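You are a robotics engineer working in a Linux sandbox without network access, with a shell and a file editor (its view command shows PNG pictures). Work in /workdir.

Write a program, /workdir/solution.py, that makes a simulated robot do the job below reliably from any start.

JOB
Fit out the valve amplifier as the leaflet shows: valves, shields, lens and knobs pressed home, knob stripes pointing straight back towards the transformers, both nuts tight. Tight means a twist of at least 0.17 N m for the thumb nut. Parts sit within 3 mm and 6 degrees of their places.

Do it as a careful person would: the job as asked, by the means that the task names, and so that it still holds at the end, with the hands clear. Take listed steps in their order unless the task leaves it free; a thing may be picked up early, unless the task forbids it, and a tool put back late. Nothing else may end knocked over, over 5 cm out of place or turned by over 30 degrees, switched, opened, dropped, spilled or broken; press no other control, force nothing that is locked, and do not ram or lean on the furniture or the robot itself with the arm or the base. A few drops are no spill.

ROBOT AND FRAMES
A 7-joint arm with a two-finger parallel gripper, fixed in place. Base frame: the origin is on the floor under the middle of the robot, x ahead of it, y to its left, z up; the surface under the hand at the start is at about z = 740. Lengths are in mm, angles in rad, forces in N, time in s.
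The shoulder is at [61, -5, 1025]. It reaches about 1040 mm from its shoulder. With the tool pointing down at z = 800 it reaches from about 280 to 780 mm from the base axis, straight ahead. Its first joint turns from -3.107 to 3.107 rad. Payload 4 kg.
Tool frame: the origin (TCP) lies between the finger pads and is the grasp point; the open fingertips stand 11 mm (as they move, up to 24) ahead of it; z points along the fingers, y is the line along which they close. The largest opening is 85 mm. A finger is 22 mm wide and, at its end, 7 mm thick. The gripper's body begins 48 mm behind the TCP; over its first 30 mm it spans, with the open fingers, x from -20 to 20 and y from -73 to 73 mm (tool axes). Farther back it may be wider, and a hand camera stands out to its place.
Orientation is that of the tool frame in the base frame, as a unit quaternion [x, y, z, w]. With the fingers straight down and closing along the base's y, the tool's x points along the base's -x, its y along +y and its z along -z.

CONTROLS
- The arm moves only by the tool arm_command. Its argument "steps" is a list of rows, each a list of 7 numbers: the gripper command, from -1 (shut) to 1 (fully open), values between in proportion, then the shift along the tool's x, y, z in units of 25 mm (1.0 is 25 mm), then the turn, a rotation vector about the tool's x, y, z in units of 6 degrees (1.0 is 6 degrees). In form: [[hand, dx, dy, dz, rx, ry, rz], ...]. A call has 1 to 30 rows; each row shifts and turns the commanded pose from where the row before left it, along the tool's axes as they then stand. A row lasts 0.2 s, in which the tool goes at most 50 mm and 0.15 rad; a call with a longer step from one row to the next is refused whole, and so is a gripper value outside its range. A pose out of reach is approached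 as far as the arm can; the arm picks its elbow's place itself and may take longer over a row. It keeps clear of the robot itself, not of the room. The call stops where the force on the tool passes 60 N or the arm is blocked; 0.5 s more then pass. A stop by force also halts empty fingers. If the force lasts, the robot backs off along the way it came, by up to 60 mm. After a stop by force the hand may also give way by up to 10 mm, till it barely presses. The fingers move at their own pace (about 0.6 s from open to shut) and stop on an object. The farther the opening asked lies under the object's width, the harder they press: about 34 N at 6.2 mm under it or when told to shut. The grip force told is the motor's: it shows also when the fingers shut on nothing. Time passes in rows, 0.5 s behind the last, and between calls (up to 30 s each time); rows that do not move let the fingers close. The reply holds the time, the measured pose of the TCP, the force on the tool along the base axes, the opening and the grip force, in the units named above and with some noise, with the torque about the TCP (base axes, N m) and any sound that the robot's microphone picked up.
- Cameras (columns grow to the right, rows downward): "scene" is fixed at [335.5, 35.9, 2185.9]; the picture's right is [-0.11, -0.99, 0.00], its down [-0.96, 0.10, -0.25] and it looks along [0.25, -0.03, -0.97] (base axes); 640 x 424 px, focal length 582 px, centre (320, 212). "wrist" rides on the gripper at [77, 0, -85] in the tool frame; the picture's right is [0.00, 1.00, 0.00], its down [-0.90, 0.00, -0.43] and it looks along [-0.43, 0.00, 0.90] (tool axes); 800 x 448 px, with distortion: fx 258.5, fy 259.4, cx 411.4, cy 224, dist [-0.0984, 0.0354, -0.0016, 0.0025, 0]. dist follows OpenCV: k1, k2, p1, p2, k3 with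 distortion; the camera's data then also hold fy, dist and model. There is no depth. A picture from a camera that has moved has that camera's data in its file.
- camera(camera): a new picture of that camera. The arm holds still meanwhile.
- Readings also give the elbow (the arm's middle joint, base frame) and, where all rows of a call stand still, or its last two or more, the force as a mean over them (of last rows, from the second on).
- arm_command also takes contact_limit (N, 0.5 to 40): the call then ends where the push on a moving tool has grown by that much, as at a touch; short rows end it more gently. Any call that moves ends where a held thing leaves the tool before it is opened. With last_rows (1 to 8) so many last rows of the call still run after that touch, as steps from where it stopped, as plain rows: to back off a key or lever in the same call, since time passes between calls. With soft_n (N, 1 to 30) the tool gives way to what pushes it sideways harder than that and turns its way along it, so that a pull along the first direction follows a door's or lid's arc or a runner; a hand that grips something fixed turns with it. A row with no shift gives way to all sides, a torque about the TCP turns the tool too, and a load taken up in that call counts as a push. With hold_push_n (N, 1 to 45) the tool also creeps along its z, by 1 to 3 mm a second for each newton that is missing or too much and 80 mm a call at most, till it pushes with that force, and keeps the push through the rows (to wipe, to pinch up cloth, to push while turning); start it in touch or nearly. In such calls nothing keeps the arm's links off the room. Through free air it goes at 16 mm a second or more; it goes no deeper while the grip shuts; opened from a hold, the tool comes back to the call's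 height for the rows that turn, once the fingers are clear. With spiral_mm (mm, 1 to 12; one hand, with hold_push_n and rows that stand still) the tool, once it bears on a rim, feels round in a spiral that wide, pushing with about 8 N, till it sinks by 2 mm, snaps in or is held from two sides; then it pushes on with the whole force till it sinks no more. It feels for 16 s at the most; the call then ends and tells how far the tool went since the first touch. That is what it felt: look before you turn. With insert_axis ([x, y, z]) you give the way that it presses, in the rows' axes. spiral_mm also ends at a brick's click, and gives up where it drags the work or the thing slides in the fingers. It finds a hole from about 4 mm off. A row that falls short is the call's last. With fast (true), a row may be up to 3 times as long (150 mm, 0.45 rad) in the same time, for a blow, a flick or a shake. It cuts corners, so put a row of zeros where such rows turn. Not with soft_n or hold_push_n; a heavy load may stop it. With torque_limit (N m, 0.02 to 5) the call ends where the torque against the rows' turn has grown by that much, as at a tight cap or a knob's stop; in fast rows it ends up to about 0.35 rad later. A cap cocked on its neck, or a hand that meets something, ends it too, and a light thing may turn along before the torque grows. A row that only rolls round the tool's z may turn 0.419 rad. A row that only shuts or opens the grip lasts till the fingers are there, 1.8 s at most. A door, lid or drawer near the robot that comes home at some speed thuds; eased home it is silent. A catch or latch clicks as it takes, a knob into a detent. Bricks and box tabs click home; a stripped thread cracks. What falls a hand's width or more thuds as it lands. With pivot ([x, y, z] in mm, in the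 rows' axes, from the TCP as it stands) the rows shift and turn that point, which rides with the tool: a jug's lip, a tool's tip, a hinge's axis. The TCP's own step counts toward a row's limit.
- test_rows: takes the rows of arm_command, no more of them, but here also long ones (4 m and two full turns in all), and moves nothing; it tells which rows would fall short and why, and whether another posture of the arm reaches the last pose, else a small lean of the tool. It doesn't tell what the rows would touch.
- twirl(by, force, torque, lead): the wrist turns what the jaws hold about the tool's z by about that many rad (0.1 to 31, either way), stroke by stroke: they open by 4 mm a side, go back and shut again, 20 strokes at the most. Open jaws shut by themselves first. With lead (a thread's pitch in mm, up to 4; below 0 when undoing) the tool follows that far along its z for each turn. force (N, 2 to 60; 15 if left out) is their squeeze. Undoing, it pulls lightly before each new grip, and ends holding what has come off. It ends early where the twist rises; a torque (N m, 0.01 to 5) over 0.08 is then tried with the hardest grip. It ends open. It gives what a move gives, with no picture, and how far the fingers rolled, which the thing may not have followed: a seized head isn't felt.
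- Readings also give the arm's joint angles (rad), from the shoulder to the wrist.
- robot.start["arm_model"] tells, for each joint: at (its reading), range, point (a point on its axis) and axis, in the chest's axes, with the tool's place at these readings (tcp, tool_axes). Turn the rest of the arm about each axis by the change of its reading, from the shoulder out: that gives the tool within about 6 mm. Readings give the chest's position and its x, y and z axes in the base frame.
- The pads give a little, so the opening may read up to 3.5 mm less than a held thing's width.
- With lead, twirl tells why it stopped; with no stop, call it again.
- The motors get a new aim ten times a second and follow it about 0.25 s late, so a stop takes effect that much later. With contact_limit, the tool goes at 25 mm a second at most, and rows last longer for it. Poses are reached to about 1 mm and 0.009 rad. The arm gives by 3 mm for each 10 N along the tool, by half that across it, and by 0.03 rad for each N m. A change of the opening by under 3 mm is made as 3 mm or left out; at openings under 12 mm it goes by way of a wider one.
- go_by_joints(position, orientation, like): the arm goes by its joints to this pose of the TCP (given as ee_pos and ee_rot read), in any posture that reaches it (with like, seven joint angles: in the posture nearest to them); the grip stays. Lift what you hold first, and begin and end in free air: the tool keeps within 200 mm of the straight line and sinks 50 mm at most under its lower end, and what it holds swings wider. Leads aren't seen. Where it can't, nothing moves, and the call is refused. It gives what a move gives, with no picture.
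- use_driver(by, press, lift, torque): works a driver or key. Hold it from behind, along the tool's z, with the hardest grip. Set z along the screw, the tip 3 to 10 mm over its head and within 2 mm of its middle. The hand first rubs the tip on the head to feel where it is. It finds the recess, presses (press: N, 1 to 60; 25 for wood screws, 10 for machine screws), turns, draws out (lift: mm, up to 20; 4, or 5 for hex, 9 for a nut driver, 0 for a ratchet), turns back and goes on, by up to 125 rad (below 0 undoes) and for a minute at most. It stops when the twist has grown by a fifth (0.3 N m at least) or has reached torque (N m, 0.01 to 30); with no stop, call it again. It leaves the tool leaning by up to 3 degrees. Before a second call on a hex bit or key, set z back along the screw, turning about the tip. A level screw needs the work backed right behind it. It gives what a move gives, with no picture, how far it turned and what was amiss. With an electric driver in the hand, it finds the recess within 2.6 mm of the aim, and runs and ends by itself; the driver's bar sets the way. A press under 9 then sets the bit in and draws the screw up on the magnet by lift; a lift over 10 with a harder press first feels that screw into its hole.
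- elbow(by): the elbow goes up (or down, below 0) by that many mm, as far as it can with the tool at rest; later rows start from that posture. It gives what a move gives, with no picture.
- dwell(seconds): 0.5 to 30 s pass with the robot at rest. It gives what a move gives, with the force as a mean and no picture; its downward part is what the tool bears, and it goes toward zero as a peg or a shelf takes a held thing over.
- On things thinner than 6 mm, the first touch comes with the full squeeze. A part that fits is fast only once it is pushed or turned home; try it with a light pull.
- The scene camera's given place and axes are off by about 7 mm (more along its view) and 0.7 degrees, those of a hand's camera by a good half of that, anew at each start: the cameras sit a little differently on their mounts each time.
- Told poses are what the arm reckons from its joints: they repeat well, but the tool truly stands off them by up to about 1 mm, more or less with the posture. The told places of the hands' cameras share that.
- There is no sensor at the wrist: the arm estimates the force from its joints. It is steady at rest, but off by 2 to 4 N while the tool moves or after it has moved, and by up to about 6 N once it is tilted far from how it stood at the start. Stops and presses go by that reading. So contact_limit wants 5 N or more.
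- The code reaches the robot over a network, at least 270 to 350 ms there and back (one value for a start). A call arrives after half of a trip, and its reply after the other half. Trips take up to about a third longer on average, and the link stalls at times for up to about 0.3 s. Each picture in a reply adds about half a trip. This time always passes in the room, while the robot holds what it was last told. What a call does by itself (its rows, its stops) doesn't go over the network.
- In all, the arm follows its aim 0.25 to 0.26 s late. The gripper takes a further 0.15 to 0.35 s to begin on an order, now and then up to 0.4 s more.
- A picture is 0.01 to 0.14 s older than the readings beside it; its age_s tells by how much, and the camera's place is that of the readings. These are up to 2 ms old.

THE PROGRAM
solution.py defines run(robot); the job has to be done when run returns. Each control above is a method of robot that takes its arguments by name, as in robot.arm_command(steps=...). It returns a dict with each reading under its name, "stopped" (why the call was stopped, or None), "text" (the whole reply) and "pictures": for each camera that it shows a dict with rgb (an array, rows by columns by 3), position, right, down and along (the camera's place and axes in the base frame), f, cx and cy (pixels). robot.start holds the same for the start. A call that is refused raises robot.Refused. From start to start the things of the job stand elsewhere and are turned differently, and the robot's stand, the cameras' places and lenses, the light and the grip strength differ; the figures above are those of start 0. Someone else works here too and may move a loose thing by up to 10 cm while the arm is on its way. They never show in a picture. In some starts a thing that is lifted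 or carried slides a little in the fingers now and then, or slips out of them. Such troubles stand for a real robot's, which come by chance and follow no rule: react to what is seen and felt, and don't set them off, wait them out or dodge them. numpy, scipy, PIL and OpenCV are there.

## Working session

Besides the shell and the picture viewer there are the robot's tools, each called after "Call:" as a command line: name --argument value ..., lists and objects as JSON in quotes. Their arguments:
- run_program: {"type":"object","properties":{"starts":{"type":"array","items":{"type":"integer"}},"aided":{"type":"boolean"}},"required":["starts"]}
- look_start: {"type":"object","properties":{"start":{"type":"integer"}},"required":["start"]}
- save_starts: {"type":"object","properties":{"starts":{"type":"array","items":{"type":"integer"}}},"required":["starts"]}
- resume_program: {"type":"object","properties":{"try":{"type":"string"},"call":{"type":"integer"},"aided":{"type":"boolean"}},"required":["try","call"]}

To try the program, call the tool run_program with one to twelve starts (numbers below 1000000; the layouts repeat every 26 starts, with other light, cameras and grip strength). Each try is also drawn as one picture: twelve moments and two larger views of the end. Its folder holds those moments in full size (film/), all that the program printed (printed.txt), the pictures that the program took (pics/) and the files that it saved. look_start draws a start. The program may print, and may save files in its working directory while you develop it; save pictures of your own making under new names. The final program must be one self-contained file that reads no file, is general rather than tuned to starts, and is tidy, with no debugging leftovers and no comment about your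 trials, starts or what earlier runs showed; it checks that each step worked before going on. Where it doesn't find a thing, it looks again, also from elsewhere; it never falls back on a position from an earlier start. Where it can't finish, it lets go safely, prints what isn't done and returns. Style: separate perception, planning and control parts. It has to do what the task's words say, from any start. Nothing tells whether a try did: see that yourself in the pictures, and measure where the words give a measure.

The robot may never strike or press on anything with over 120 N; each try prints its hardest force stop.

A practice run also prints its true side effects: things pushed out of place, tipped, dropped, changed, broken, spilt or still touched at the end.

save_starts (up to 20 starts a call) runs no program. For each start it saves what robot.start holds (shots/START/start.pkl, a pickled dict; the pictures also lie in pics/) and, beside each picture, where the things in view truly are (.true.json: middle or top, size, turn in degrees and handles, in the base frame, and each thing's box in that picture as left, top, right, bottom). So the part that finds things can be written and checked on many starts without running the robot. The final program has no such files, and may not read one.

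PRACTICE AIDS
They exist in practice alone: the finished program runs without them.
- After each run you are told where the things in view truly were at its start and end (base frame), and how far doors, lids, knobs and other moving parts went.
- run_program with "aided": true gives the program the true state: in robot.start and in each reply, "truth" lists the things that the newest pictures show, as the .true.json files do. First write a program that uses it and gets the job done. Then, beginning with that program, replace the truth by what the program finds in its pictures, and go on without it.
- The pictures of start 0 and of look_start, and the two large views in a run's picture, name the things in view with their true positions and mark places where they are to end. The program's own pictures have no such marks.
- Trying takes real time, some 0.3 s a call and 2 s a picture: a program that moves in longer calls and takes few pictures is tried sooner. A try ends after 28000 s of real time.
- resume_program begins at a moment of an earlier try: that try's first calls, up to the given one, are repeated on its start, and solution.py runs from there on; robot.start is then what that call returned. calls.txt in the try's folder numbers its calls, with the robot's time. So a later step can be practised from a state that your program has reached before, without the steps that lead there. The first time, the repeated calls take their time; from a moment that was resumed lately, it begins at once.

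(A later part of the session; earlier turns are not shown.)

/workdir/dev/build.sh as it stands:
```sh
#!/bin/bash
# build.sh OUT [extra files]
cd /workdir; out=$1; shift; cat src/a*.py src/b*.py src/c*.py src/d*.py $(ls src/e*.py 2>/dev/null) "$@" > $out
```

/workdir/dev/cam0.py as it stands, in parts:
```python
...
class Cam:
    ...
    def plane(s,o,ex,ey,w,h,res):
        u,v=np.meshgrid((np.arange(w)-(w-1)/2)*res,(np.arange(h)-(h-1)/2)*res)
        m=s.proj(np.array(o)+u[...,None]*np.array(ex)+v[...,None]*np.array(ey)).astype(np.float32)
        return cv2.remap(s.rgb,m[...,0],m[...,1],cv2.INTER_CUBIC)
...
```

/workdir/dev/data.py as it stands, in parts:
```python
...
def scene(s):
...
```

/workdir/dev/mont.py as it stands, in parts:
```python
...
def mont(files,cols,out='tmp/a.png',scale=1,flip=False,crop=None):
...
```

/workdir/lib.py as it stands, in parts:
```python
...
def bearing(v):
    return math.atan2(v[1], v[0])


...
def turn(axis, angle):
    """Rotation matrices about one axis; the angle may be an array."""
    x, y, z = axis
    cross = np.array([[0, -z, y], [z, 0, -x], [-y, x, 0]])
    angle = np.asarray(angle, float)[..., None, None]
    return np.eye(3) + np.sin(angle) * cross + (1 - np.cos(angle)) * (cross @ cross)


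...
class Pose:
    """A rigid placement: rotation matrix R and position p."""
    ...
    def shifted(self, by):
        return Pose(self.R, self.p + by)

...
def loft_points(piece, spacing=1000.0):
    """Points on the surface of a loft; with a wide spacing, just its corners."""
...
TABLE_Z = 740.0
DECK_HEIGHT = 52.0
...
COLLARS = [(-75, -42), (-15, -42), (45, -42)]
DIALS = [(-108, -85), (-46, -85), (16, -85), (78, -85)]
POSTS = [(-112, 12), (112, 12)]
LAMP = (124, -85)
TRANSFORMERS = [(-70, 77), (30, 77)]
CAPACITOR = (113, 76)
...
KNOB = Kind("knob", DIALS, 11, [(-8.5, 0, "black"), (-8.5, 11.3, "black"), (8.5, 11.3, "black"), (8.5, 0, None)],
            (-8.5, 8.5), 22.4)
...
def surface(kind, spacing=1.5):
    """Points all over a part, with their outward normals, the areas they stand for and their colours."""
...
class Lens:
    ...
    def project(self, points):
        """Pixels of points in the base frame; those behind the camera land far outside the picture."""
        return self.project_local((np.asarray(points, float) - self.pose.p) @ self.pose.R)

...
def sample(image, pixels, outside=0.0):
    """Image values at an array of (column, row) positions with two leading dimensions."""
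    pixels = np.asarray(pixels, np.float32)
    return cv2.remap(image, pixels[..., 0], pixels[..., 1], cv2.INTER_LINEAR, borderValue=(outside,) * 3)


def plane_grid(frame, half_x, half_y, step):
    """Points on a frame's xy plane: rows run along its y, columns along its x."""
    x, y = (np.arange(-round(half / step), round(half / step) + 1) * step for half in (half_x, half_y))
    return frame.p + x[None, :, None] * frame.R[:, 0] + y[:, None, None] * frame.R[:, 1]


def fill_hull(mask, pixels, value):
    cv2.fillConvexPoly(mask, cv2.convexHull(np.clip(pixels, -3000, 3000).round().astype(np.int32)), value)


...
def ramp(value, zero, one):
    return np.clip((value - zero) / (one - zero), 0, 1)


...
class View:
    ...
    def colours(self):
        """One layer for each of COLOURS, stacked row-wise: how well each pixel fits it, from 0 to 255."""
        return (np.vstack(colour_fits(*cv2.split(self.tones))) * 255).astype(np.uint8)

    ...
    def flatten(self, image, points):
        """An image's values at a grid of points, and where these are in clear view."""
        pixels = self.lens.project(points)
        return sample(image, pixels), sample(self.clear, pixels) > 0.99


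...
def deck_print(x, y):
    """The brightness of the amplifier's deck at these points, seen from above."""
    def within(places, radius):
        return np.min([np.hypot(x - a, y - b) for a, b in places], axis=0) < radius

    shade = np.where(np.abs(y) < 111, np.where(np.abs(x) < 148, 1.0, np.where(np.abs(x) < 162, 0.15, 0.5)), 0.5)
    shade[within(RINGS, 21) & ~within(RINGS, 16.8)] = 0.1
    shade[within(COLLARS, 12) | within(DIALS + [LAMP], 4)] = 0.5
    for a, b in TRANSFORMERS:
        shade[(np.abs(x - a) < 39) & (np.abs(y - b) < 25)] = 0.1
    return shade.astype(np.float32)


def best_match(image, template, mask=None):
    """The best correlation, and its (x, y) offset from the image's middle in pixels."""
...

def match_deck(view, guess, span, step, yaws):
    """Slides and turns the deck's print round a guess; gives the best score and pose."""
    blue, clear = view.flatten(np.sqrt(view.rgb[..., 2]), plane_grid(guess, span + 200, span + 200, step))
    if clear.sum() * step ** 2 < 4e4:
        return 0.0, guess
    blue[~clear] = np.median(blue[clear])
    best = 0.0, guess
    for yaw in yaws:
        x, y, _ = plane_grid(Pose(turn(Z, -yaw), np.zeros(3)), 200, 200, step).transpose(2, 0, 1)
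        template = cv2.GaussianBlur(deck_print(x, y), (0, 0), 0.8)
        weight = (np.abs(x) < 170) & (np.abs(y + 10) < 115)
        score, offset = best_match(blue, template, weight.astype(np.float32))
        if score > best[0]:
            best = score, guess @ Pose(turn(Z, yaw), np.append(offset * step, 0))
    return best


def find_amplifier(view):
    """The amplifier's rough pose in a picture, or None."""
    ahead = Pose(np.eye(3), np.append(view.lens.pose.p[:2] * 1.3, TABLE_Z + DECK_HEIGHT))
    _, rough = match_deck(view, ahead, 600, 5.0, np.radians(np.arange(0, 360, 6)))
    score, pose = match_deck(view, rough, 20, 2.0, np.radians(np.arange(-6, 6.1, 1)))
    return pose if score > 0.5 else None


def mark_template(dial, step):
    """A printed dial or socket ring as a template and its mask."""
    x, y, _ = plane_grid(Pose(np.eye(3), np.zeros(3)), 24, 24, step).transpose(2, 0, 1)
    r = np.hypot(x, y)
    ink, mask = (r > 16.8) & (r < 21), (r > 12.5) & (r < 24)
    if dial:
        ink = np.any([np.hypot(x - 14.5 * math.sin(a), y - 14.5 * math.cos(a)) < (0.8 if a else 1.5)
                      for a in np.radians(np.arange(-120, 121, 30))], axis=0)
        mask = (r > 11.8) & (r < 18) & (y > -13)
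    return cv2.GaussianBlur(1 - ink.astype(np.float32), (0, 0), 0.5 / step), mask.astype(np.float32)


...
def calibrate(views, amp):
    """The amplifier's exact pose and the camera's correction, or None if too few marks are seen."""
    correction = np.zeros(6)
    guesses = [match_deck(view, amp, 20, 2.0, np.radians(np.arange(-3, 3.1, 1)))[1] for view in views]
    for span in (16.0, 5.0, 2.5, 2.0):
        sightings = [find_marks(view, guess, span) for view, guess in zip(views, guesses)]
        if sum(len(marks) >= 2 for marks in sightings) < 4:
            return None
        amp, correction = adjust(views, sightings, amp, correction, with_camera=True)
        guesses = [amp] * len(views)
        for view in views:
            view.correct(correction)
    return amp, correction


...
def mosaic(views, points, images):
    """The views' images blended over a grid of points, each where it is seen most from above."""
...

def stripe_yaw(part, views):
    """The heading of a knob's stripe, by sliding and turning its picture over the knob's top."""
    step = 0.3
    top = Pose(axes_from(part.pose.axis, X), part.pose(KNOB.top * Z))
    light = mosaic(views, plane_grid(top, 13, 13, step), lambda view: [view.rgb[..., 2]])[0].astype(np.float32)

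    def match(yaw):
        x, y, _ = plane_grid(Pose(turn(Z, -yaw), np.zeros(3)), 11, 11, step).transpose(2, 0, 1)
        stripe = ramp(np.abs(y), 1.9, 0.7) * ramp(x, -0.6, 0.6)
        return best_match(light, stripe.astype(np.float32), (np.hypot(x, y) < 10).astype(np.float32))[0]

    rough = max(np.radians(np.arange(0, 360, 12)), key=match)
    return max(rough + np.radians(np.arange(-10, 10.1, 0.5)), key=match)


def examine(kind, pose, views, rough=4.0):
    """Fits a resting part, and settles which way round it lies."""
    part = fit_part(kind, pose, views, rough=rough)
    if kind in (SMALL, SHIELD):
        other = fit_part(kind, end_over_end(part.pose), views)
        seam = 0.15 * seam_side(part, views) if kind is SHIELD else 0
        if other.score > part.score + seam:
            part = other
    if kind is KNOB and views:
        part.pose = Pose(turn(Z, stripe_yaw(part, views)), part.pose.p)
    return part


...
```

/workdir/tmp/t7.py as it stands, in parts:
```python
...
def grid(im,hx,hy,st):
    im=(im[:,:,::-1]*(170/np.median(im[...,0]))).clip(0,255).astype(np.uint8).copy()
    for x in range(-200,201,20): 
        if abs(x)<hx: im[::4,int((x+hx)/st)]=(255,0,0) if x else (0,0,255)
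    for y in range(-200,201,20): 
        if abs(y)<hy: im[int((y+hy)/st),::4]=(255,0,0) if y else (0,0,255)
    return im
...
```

```bash
cd /workdir; python - <<'E'
s=open('src/a2_things.py').read()
s+='''
# ---- The valve rack: origin in the middle of its top ----

RACK_SIZE = (200.0, 110.0, 18.0)
RACK_HOLES = [(x, 30, 10.5) for x in (-77.5, -15.5, 46.5)] + [(x, -30, 7) for x in (-46.5, 15.5, 77.5)]

'''
open('src/a2_things.py','w').write(s)
s=open('src/b1_view.py').read()
a=s.index('def match_deck'); b=s.index('def find_amplifier')
s=s[:a]+'''def slide_and_turn(image, frame, step, drawing, half, yaws):
    """Matches a drawing, which gives a shade and a mask for points, to an image taken over a frame's plane.

    Gives the best correlation and the drawing's pose there.
    """
    best = 0.0, frame
    for yaw in yaws:
        x, y, _ = plane_grid(Pose(turn(Z, -yaw), np.zeros(3)), half, half, step).transpose(2, 0, 1)
        shade, mask = (layer.astype(np.float32) for layer in drawing(x, y))
        score, offset = best_match(image.astype(np.float32), cv2.GaussianBlur(shade, (0, 0), 0.8), mask)
        if score > best[0]:
            best = score, frame @ Pose(turn(Z, yaw), np.append(offset * step, 0))
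    return best


def degrees_range(half, step):
    return np.radians(np.arange(-half, half + step / 2, step))


def match_deck(view, guess, span, step, yaws):
    """Looks for the deck's print round a guess; gives the best score and pose."""
    blue, clear = view.flatten(np.sqrt(view.rgb[..., 2]), plane_grid(guess, span + 200, span + 200, step))
    if clear.sum() * step ** 2 < 4e4:
        return 0.0, guess
    return slide_and_turn(np.where(clear, blue, np.median(blue[clear])), guess, step, deck_print, 200, yaws)


'''+s[b:]
s=s.replace('    return shade.astype(np.float32)\n','    return shade, (np.abs(x) < 170) & (np.abs(y + 10) < 115)\n').replace('seen from above."""\n    def within','seen from above, and where it counts."""\n    def within')
s=s.replace('np.radians(np.arange(0, 360, 6))','degrees_range(177, 6)').replace('np.radians(np.arange(-6, 6.1, 1))','degrees_range(6, 1)').replace('np.radians(np.arange(-3, 3.1, 1))','degrees_range(3, 1)').replace('np.radians(np.arange(-120, 121, 30))','degrees_range(120, 30)')
open('src/b1_view.py','w').write(s)
s=open('src/b2_parts.py').read()
a=s.index('def stripe_yaw'); b=s.index('def examine')
s=s[:a]+'''def stripe_pose(knob, views):
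    """A knob's pose with its x axis along the stripe on its top."""
    def stripe(x, y):
        return ramp(np.abs(y), 1.6, 1.0) * ramp(x, -0.3, 0.3), np.hypot(x, y) < 10

    top = knob.shifted(knob.axis * KNOB.top)
    for yaws in (degrees_range(174, 12), degrees_range(10, 0.5)):
        blue = mosaic(views, plane_grid(top, 13, 13, 0.3), lambda view: [view.rgb[..., 2]])[0]
        top = Pose(slide_and_turn(blue, top, 0.3, stripe, 11, yaws)[1].R, top.p)
    return Pose(top.R, knob.p)


'''+s[b:]
s=s.replace('part.pose = Pose(turn(Z, stripe_yaw(part, views)), part.pose.p)','part.pose = stripe_pose(part.pose, views)')
open('src/b2_parts.py','w').write(s)
E
cat > src/b3_room.py <<'E'

# ---- What else stands on the table ----


def find_rack(views, centre):
    """The pose of the valve rack, found by its holes, or None."""
    def rack_print(x, y):
        holes = np.any([np.hypot(x - a, y - b) < r for a, b, r in RACK_HOLES], axis=0)
        board = (np.abs(x) < RACK_SIZE[0] / 2) & (np.abs(y) < RACK_SIZE[1] / 2)
        return np.where(holes, -1, 0.25 * board), (np.abs(x) < 108) & (np.abs(y) < 63)

    def shade(view):
        light, redness, yellowness = cv2.split(view.tones)
        return [np.where((yellowness > -0.17) & (redness < 0.15), (light - yellowness).clip(-0.6, 0.2), 0)]

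    pose = Pose(np.eye(3), [*centre[:2], TABLE_Z + RACK_SIZE[2]])
    for span, step, yaws in ((560, 4.0, degrees_range(178, 4)), (10, 1.0, degrees_range(4, 0.5))):
        image = mosaic(views, plane_grid(pose, span + 124, span + 124, step), shade)[0]
        score, pose = slide_and_turn(image + 0.01 * np.sin(np.indices(image.shape).sum(axis=0) * 2.0),
                                     pose, step, rack_print, 124, yaws)
    return pose if score > 0.45 else None


TALL_Z, RISER_Z = 1135.0, 860.0


def carve(views, amp, frame, half, step):
    """Heights of whatever stands round the amplifier, over a grid.

    Space is empty where some view looks through it at bare wood, at the amplifier or at the floor by the robot.
    What reaches as high as the leaflet's riser is taken to be as tall as the leaflet.
    """
    table = plane_grid(frame, half, half, step)
    wood = mosaic(views, table, lambda view: [view.colours[:len(view.rgb)]])[0] > 100
    near = np.hypot(table[..., 0], table[..., 1])
    _, labels = cv2.connectedComponents((~cv2.morphologyEx(wood.astype(np.uint8), cv2.MORPH_OPEN, np.ones((5, 5)))
                                         & (near < np.linalg.norm(amp.p[:2]))).astype(np.uint8))
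    floor = (labels == labels.flat[near.argmin()]).astype(np.float32)
    levels = np.arange(TABLE_Z + 10, RISER_Z + 1, 10)
    empty = np.zeros((len(levels), *near.shape), bool)
    chassis = amp(loft_points([(z, -164, 164, -114, 114) for z in (0, -DECK_HEIGHT)], 20))
    for view in views:
        eye = view.lens.pose.p
        bare = cv2.erode((view.colours[:len(view.rgb)] > 128).astype(np.uint8), np.ones((3, 3)))
        if np.all((chassis - eye) @ view.lens.pose.axis > 20):
            fill_hull(bare, view.lens.project(chassis), 1)
        for level, z in zip(empty, levels):
            points = table + (z - TABLE_Z) * Z
            landing = eye + (points - eye) * (eye[2] - TABLE_Z) / max(eye[2] - z, 1)
            values, clear = view.flatten(bare, points)
            level |= clear & ((values > 0) | (sample(floor, (landing - table[0, 0])[..., :2] / step) > 0.5))
    empty |= floor > 0
    heights = np.full(near.shape, TABLE_Z, np.float32)
    for level, z in zip(empty, levels):
        heights[cv2.morphologyEx((~level).astype(np.uint8), cv2.MORPH_OPEN, np.ones((3, 3))) > 0] = z + 10
    tall = heights > RISER_Z
    heights[cv2.dilate(tall.astype(np.uint8), disc(15 / step)) > 0] = RISER_Z
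    heights[tall] = TALL_Z
    return cv2.dilate(heights, np.ones((3, 3)))


def disc(radius):
    return cv2.getStructuringElement(cv2.MORPH_ELLIPSE, (2 * round(radius) + 1,) * 2)


class HeightMap:
    """The height of the highest thing over each square millimetre of the bench."""

    HALF = 800

    def __init__(self, centre, heights):
        self.centre, self.heights = centre, heights
        self.corner = centre[:2] - self.HALF
        self.widened = {0: heights}

    def copy(self):
        return HeightMap(self.centre, self.heights.copy())

    def cells(self, points):
        column, row = np.moveaxis(np.clip(points[..., :2] - self.corner + 0.5, 0, 2 * self.HALF).astype(int), -1, 0)
        return row, column

    def at(self, points, margin=0):
        """The greatest height within a margin round each point."""
        if margin not in self.widened:
            self.widened[margin] = cv2.dilate(self.heights, disc(margin))
        return self.widened[margin][self.cells(points)]

    def footprint(self, points, margin=0):
        """The cells under the convex hull of some points, as a window of the map and a mask in it."""
        row, column = self.cells(points)
        top, left = max(row.min() - margin, 0), max(column.min() - margin, 0)
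        window = self.heights[top:row.max() + margin + 1, left:column.max() + margin + 1]
        mask = np.zeros(window.shape, np.uint8)
        fill_hull(mask, np.column_stack([column - left, row - top]), 1)
        return window, cv2.dilate(mask, disc(margin)) > 0

    def add_block(self, pose, x, y, half_x, half_y, height):
        corners = pose([(x + i * half_x, y + j * half_y, height) for i in (-1, 1) for j in (-1, 1)])
        window, mask = self.footprint(corners)
        window[mask] = np.maximum(window[mask], corners[0, 2])

    def add_part(self, part):
        points = part.pose(surface(part.kind, 0.7)[0])
        np.maximum.at(self.heights, self.cells(points), points[:, 2])

    def clear_sight(self, point, eye):
        """True if nothing taller than a lying part stands between a point and a camera."""
        ray = point + np.outer(np.linspace(0, 1, 60), eye - point)
        ray = ray[ray[:, 2] > point[2] + 38]
        return bool(np.all(self.at(ray) < ray[:, 2]))


def add_amplifier(room, amp):
    window, mask = room.footprint(amp(loft_points([(z, -162, 162, -112, 112) for z in (0, 1)])), 12)
    window[mask] = TABLE_Z
    room.add_block(amp, 0, 0, 163, 113, 2)
    for places, half_x, half_y, height in ((TRANSFORMERS, 41, 26, 67), ([CAPACITOR], 16, 16, 61), (POSTS, 7, 7, 94),
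                                           (POSTS, 3, 3, 110), (COLLARS, 12, 12, 12), (DIALS + [LAMP], 4, 4, 13)):
        for x, y in places:
            room.add_block(amp, x, y, half_x, half_y, height)

E
dev/build.sh lib.py; cat > tmp/t9.py <<'E'
import sys,time; sys.path.insert(0,'.')
from dev.data import *
ims=[]
for s in range(12):
    V,amp,parts,T,_=scene(s); t0=time.time()
    rack=find_rack(V,amp.p); t1=time.time()
    H=carve(V,amp,Pose(np.eye(3),[*amp.p[:2],740]),800,5.)
    print(s,None if rack is None else (rack.p.round(1),round(math.degrees(bearing(rack.R[:,0])),1)),round(t1-t0,1),round(time.time()-t1,1))
    room=HeightMap(amp.p,cv2.resize(H,(1601,1601),interpolation=cv2.INTER_NEAREST)); add_amplifier(room,amp)
    if rack: room.add_block(rack,0,0,100,55,0)
    im=cv2.applyColorMap(((room.heights-740)*1.6).clip(0,255).astype(np.uint8),cv2.COLORMAP_TURBO)
    for k,p,t in parts: r,c=room.cells(p.p); cv2.circle(im,(int(c),int(r)),5,(255,255,255),-1)
    ims.append(np.ascontiguousarray(im.transpose(1,0,2)[::-1,::-1][350:1350]))
mont(ims,3,scale=.38)
E
python tmp/t9.py
```

```text
0 (array([659.1, 287.8, 758. ]), -90.0) 1.3 1.4
1 (array([659.4, 238.2, 758. ]), -90.0) 1.2 1.2
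2 (array([645.3, 240.8, 758. ]), -93.5) 1.2 1.3
3 (array([609. , 236.4, 758. ]), -90.0) 1.3 1.3
4 (array([622.9, 254.4, 758. ]), -96.0) 1.2 1.3
5 (array([559.8,  37.6, 758. ]), -90.0) 1.3 1.3
6 (array([560.9, 236.9, 758. ]), -90.0) 1.3 1.4
7 (array([559.6, 287.1, 758. ]), -90.0) 1.3 1.4
8 (array([652.9, 162.4, 758. ]), -96.5) 1.3 1.4
9 (array([609.8, 286.6, 758. ]), -90.0) 1.3 1.4
10 (array([658.5, 136.4, 758. ]), -90.0) 1.3 1.4
11 (array([560.4,  37.2, 758. ]), -90.0) 1.2 1.2
```

View /workdir/tmp/a.png

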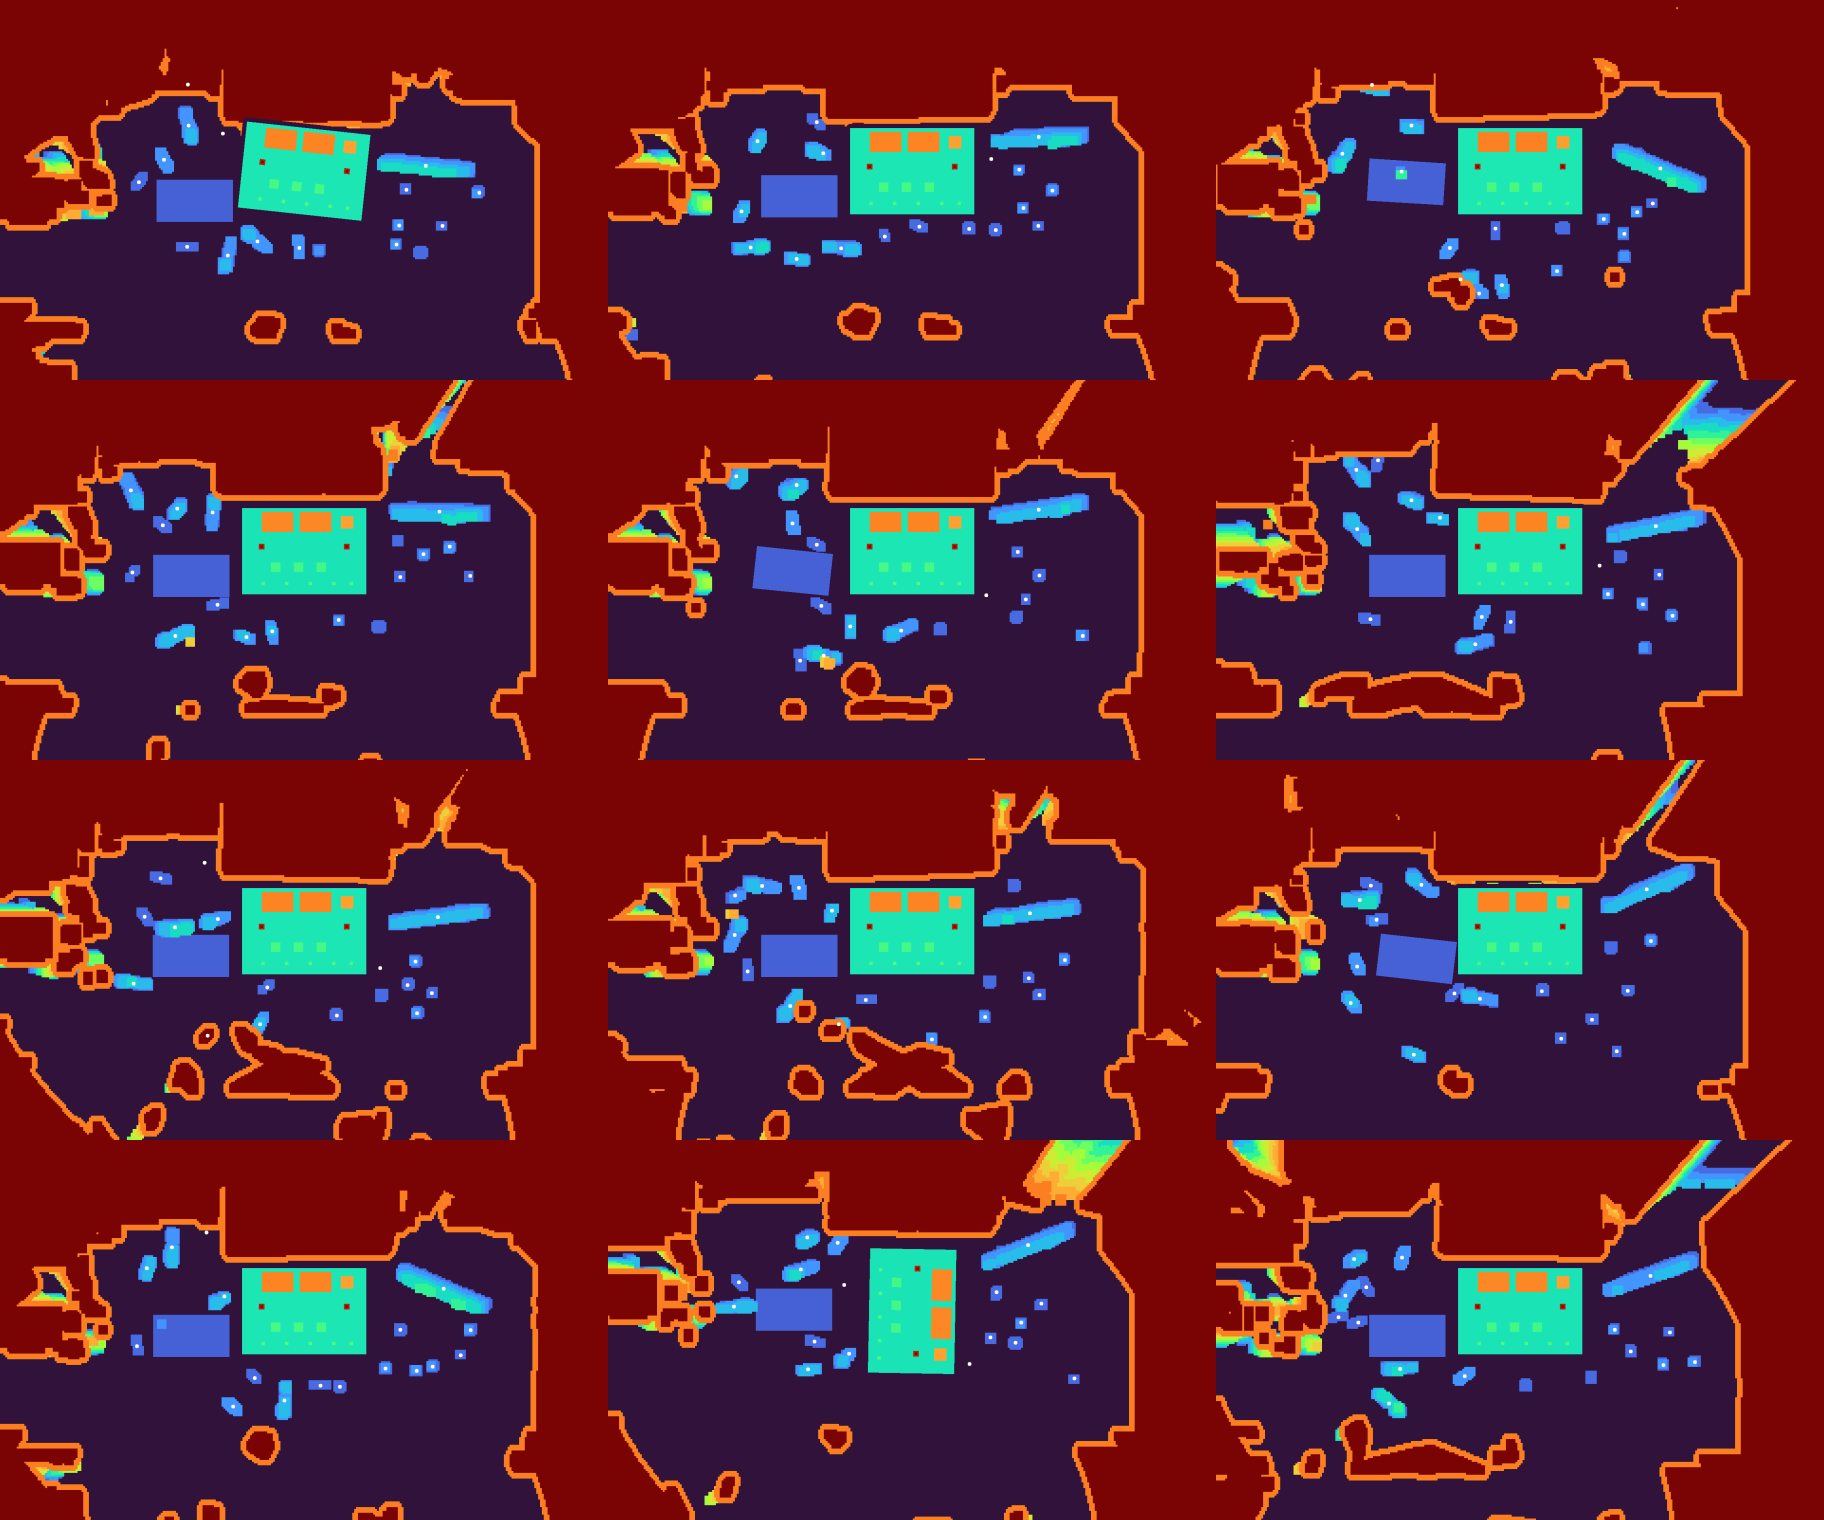

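```bash
cd /workdir; ls -la . src dev tmp | head -120; wc -l src/*
```

```text
.:
total 96
drwxr-xr-x  9 agent agent  4096 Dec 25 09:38 .
drwxr-xr-x 22 root  root   4096 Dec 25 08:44 ..
drwxr-xr-x  2 agent agent  4096 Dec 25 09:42 dev
-rw-r--r--  1 agent agent 43491 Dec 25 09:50 lib.py
drwxr-xr-x  2 agent agent  4096 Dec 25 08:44 pics
drwxr-xr-x 30 agent agent  4096 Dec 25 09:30 runs
drwxr-xr-x 28 agent agent  4096 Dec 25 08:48 shots
-rw-r--r--  1 agent agent 11157 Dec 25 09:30 solution.py
drwxr-xr-x  2 agent agent  4096 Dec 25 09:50 src
drwxr-xr-x  3 agent agent  4096 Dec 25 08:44 start0
drwxr-xr-x  2 agent agent  4096 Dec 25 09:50 tmp

dev:
total 108
drwxr-xr-x 2 agent agent 4096 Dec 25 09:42 .
drwxr-xr-x 9 agent agent 4096 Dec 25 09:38 ..
-rw-r--r-- 1 agent agent  751 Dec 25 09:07 arm7.py
-rw-r--r-- 1 agent agent 2152 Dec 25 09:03 base0.py
-rwxr-xr-x 1 agent agent  153 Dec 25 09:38 build.sh
-rw-r--r-- 1 agent agent 1539 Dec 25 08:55 cam0.py
-rw-r--r-- 1 agent agent  791 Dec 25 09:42 data.py
-rw-r--r-- 1 agent agent 1010 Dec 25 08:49 e1.py
-rw-r--r-- 1 agent agent 1012 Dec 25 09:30 e10.py
-rw-r--r-- 1 agent agent 1032 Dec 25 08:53 e2.py
-rw-r--r-- 1 agent agent  874 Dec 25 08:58 e3.py
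-rw-r--r-- 1 agent agent  896 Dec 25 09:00 e4.py
-rw-r--r-- 1 agent agent  814 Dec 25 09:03 e5.py
-rw-r--r-- 1 agent agent  798 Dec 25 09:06 e6.py
-rw-r--r-- 1 agent agent 1598 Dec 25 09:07 e7.py
-rw-r--r-- 1 agent agent  528 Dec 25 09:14 e8.py
-rw-r--r-- 1 agent agent  746 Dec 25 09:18 e9.py
-rw-r--r-- 1 agent agent 2243 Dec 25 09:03 kin0.py
-rw-r--r-- 1 agent agent 1111 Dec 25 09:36 logs.py
-rw-r--r-- 1 agent agent 1326 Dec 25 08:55 m1.py
-rw-r--r-- 1 agent agent 2440 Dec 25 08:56 m2.py
-rw-r--r-- 1 agent agent 1189 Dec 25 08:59 m3.py
-rw-r--r-- 1 agent agent  844 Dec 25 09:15 m4.py
-rw-r--r-- 1 agent agent  800 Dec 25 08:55 mont.py
-rw-r--r-- 1 agent agent 1307 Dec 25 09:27 rec.py
-rw-r--r-- 1 agent agent 1090 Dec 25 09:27 wrap.py
-rw-r--r-- 1 agent agent 2911 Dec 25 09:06 x0.py

src:
total 72
drwxr-xr-x 2 agent agent  4096 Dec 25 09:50 .
drwxr-xr-x 9 agent agent  4096 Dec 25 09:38 ..
-rw-r--r-- 1 agent agent  2398 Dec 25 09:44 a1_base.py
-rw-r--r-- 1 agent agent  2737 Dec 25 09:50 a2_things.py
-rw-r--r-- 1 agent agent  4281 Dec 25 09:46 a3_parts.py
-rw-r--r-- 1 agent agent 12454 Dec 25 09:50 b1_view.py
-rw-r--r-- 1 agent agent  9109 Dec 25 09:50 b2_parts.py
-rw-r--r-- 1 agent agent  5838 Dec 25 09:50 b3_room.py
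-rw-r--r-- 1 agent agent  4357 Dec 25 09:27 c1_kin.py
-rw-r--r-- 1 agent agent  2317 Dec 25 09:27 d_control.py

tmp:
total 84920
drwxr-xr-x 2 agent agent     4096 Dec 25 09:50 .
drwxr-xr-x 9 agent agent     4096 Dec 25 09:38 ..
-rw-r--r-- 1 agent agent   452913 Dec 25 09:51 a.png
-rw-r--r-- 1 agent agent 77345399 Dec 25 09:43 acc.pkl
-rw-r--r-- 1 agent agent  3755180 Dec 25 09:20 b.png
-rw-r--r-- 1 agent agent  2474110 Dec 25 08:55 c.png
-rw-r--r-- 1 agent agent      523 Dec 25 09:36 c.py
-rw-r--r-- 1 agent agent     3002 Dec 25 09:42 cal.pkl
-rw-r--r-- 1 agent agent  2837247 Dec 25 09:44 cls.pkl
-rw-r--r-- 1 agent agent      184 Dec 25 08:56 corr3.npy
-rw-r--r-- 1 agent agent    11488 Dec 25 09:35 g.npy
-rw-r--r-- 1 agent agent     1273 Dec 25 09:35 g.py
-rw-r--r-- 1 agent agent      993 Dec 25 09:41 t1.py
-rw-r--r-- 1 agent agent      929 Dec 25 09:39 t2.py
-rw-r--r-- 1 agent agent      964 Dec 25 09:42 t3.py
-rw-r--r-- 1 agent agent     1744 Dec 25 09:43 t4.py
-rw-r--r-- 1 agent agent     1729 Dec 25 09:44 t5.py
-rw-r--r-- 1 agent agent     1803 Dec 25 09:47 t6.py
-rw-r--r-- 1 agent agent      903 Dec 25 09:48 t7.py
-rw-r--r-- 1 agent agent      378 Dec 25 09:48 t8.py
-rw-r--r-- 1 agent agent      829 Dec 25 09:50 t9.py
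-rw-r--r-- 1 agent agent      204 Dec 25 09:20 v.py
-rw-r--r-- 1 agent agent      351 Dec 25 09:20 v2.py
   84 src/a1_base.py
   66 src/a2_things.py
   87 src/a3_parts.py
  252 src/b1_view.py
  186 src/b2_parts.py
  122 src/b3_room.py
   88 src/c1_kin.py
   55 src/d_control.py
  940 total
```

```bash
cd /workdir; cat src/a1_base.py src/a2_things.py src/a3_parts.py
```

```text
"""Fits out the valve amplifier: valves, shields, guard, nuts, knobs and lens.

The file has five parts: descriptions of the things, perception, planning, control and the job.
Lengths are in mm and forces in N; angles are in rad unless a name or a comment says degrees.
"""
import functools
import itertools
import math
from dataclasses import dataclass, field

import cv2
import numpy as np
from scipy.optimize import least_squares
from scipy.spatial.transform import Rotation

# ======================================================================================
# Geometry and descriptions of the things
# ======================================================================================

X, Y, Z = np.eye(3)


def unit(v):
    v = np.asarray(v, float)
    return v / np.maximum(np.linalg.norm(v, axis=-1, keepdims=True), 1e-12)


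def heading(angle):
    return np.array([math.cos(angle), math.sin(angle), 0.0])


def bearing(v):
    return math.atan2(v[1], v[0])


def wrap(angle):
    return (angle + math.pi) % math.tau - math.pi


def turn(axis, angle):
    """Rotation matrices about one axis; the angle may be an array."""
    x, y, z = axis
    cross = np.array([[0, -z, y], [z, 0, -x], [-y, x, 0]])
    angle = np.asarray(angle, float)[..., None, None]
    return np.eye(3) + np.sin(angle) * cross + (1 - np.cos(angle)) * (cross @ cross)


def axes_from(z, x):
    """The frame with this z axis whose x axis is nearest to the given one."""
    z = unit(z)
    x = unit(x - np.dot(x, z) * z)
    return np.column_stack([x, np.cross(z, x), z])


def angle_between(a, b):
    return math.acos(np.clip(np.dot(unit(a), unit(b)), -1, 1))


class Pose:
    """A rigid placement: rotation matrix R and position p."""

    def __init__(self, R, p):
        self.R, self.p = np.asarray(R, float), np.asarray(p, float)

    def __matmul__(self, other):
        return Pose(self.R @ other.R, self.R @ other.p + self.p)

    def __call__(self, points):
        return np.asarray(points, float) @ self.R.T + self.p

    def inverse(self):
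        return Pose(self.R.T, -self.R.T @ self.p)

    def shifted(self, by):
        return Pose(self.R, self.p + by)

    def turned(self, rotation_vector, about):
        R = Rotation.from_rotvec(rotation_vector).as_matrix()
        return Pose(R @ self.R, about + R @ (self.p - about))

    @property
    def axis(self):
        return self.R[:, 2]


# ---- The hand, in the tool frame ----

FULL_OPENING = 85.0
PAD_WIDTH, PAD_LENGTH = 22.0, 37.5
CAMERA_ON_HAND = Pose(axes_from([-0.43, 0, 0.9027], Y), [77, 0, -85])


def fingertip(opening):
    """How far the fingertips stand ahead of the TCP; they swing forward as they shut."""
    return 24 - 57.15 * (0.995 - math.sqrt(1 - ((opening / 2 - 5.6) / 57.15) ** 2))


def finger_pieces(opening):
    """One finger as lofts between rectangles (z, x from, x to, y from, y to); the pad comes first."""
    y, z = opening / 2, fingertip(opening)
    crank = -62 - 0.27 * opening
    return [((z, -11, 11, y, y + 7), (z - PAD_LENGTH, -11, 11, y, y + 7)),
            ((z - 6, -7.5, 7.5, y + 7, y + 13), (z - 38, -7.5, 7.5, y + 7, y + 13)),
            ((z - 36, -14, 14, y, y + 14), (z - 46, -19, 19, y, y + 30)),
            ((z - 46, -14, 14, y + 17, y + 31), (crank + 3, -14, 14, 52, 68)),
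            ((z - 46, -19, 19, y, y + 14), (-77, -19, 19, 6, 20))]


HAND_PIECES = [((-48, -20, 20, -22, 22), (-75, -30, 30, -42, 42)),
               ((-66, -14, 14, -68, 68), (-93, -14, 14, -68, 68)),
               ((-75, -30, 30, -42, 42), (-100, -38, 38, -42, 42))]
WRIST_PIECES = [((-100, -38, 38, -36, 36), (-310, -45, 45, -43, 43)),
                ((-83, -55, -35, -17, 17), (-118, -55, -35, -17, 17)),
                ((-82, 66, 90, -14, 14), (-110, 66, 99, -14, 14)),
                ((-105, 45, 85, -14, 14), (-128, 37, 70, -14, 14)),
                ((-143, 37, 78, -46, 46), (-167, 37, 78, -46, 46))]


def loft_points(piece, spacing=1000.0):
    """Points on the surface of a loft; with a wide spacing, just its corners."""
    front, back = np.array(piece, float)
    sizes = abs(front[0] - back[0]), max(front[2] - front[1], back[2] - back[1]), front[4] - front[3]
    grid = np.array(list(itertools.product(*(np.linspace(0, 1, math.ceil(s / spacing) + 1) for s in sizes))))
    t, u, v = grid[np.any((grid == 0) | (grid == 1), axis=1)].T
    z, x0, x1, y0, y1 = (front + np.outer(t, back - front)).T
    return np.column_stack([x0 + u * (x1 - x0), y0 + v * (y1 - y0), z])


def both_sides(points):
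    return np.vstack([points, points * [1, -1, 1]])


# ---- The amplifier: origin in the middle of its deck, x to the right, y to the back ----

TABLE_Z = 740.0
DECK_HEIGHT = 52.0
RINGS = [(-62, 12), (0, 12), (62, 12)]
COLLARS = [(-75, -42), (-15, -42), (45, -42)]
DIALS = [(-108, -85), (-46, -85), (16, -85), (78, -85)]
POSTS = [(-112, 12), (112, 12)]
LAMP = (124, -85)
TRANSFORMERS = [(-70, 77), (30, 77)]
CAPACITOR = (113, 76)


# ---- The valve rack: origin in the middle of its top ----

RACK_SIZE = (200.0, 110.0, 18.0)
RACK_HOLES = [(x, 30, 10.5) for x in (-77.5, -15.5, 46.5)] + [(x, -30, 7) for x in (-46.5, 15.5, 77.5)]


# ---- The parts: each has its origin in its middle and its z axis towards its top ----


@dataclass(frozen=True, eq=False)
class Kind:
    name: str
    places: list            # where on the deck the parts of this kind belong
    seat: float             # height of a fitted part's middle over the deck
    profile: list           # (height, radius, colour up to the next entry), from the bottom up
    hold: tuple             # the stretch of the body that the pads may hold
    width: float            # width between the pads
    lying: tuple = None     # if it rests on its side: height of its middle and rise of its axis

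    @property
    def foot(self):
        return self.profile[0][0]

    @property
    def top(self):
        return self.profile[-1][0]

    @property
    def radius(self):
        return max(r for _, r, _ in self.profile)


OUTPUT = Kind("output valve", RINGS[:2], 37,
              [(-47.5, 0, "pins"), (-47.5, 9, "pins"), (-37, 9, "black"), (-37, 16, "black"), (-15.5, 16, "black"),
               (-15.5, 15, "glass"), (36, 15, "dome"), (42, 12, "dome"), (46, 7, "dome"), (47.5, 0, None)],
              (-14, 36), 31.0, (15.4, -0.02))
RECTIFIER = Kind("rectifier valve", RINGS[2:], 39,
                 [(-49.5, 0, "pins"), (-49.5, 9, "pins"), (-38.5, 9, "orange"), (-38.5, 15, "orange"),
                  (-15, 15, "glass"), (-6, 15.5, "glass"), (12, 19, "glass"), (33, 14, "glass"), (39, 14, "dome"),
                  (46, 9.5, "dome"), (49.5, 0, None)], (6, 18), 38.5, (18.0, 0.087))
SMALL = Kind("small valve", COLLARS, 21,
             [(-27.5, 0, "pins"), (-27.5, 6.5, "pins"), (-20.5, 6.5, "pins"), (-20.5, 10, "glass"), (20, 10, "dome"),
              (24, 7.5, "dome"), (26.5, 4, "dome"), (27.5, 0, None)], (-20, 20), 20.5, (10.0, 0.0))
SHIELD = Kind("valve shield", COLLARS, 27, [(-27, 0, "hollow"), (-27, 14, "steel"), (27, 14, "steel"), (27, 0, None)],
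              (-27, 27), 28.5, (14.0, 0.0))
GUARD = Kind("valve guard", [(0, 12)], 97, [(-3, 15, "black"), (3, 15, None)], (-3, 3), 30.0)
NUT = Kind("thumb nut", POSTS, 107, [(-7, 0, "brass"), (-7, 12.5, "brass"), (7, 12.5, "brass"), (7, 0, None)],
           (-7, 7), 24.7)
KNOB = Kind("knob", DIALS, 11, [(-8.5, 0, "black"), (-8.5, 11.3, "black"), (8.5, 11.3, "black"), (8.5, 0, None)],
            (-8.5, 8.5), 22.4)
LENS = Kind("lamp lens", [LAMP], 10, [(-8, 0, "red"), (-8, 8.5, "red"), (2, 8.5, "red"), (6, 6, "red"), (8, 0, None)],
            (-8, 3), 16.5)
LEAFLET_ORDER = [OUTPUT, RECTIFIER, SMALL, SHIELD, GUARD, NUT, KNOB, LENS]
GUARD_HALF_LENGTH, GUARD_REST_HEIGHT = 127.0, 14.0


def resting_pose(kind, x, y, yaw):
    """A part's pose at rest on the table. The yaw is that of its top if it lies, else that of its x axis."""
    if kind.lying:
        height, rise = kind.lying
        return Pose(turn(Z, yaw) @ turn(Y, math.pi / 2 - rise), [x, y, TABLE_Z + height])
    return Pose(turn(Z, yaw), [x, y, TABLE_Z - kind.foot + (GUARD_REST_HEIGHT if kind is GUARD else 0)])


@dataclass(eq=False)
class Part:
    kind: Kind
    pose: Pose
    score: float = 0.0


@functools.cache
def surface(kind, spacing=1.5):
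    """Points all over a part, with their outward normals, the areas they stand for and their colours."""
    if kind is GUARD:
        points = loft_points([(z, -GUARD_HALF_LENGTH, GUARD_HALF_LENGTH, -15, 15) for z in (-3, 3)], spacing)
        normals = unit(np.trunc(points / [GUARD_HALF_LENGTH, 15, 3]))
        return points, normals, np.full(len(points), spacing ** 2), np.full(len(points), "black")
    rows, colours = [], []
    for (s0, r0, colour), (s1, r1, _) in itertools.pairwise(kind.profile):
        length = math.hypot(s1 - s0, r1 - r0)
        rings = math.ceil(length / spacing)
        for t in (np.arange(rings) + 0.5) / rings:
            s, r = s0 + t * (s1 - s0), r0 + t * (r1 - r0)
            count = math.ceil(math.tau * r / spacing)
            for a in (np.arange(count) + len(rows) * 0.38) * math.tau / count:
                rows.append([*(r * heading(a) + s * Z), *((s1 - s0) * heading(a) + (r0 - r1) * Z) / length,
                             math.tau * r / count * length / rings])
            colours += [colour] * count
    rows = np.array(rows)
    return rows[:, :3], rows[:, 3:6], rows[:, 6], np.array(colours)
```

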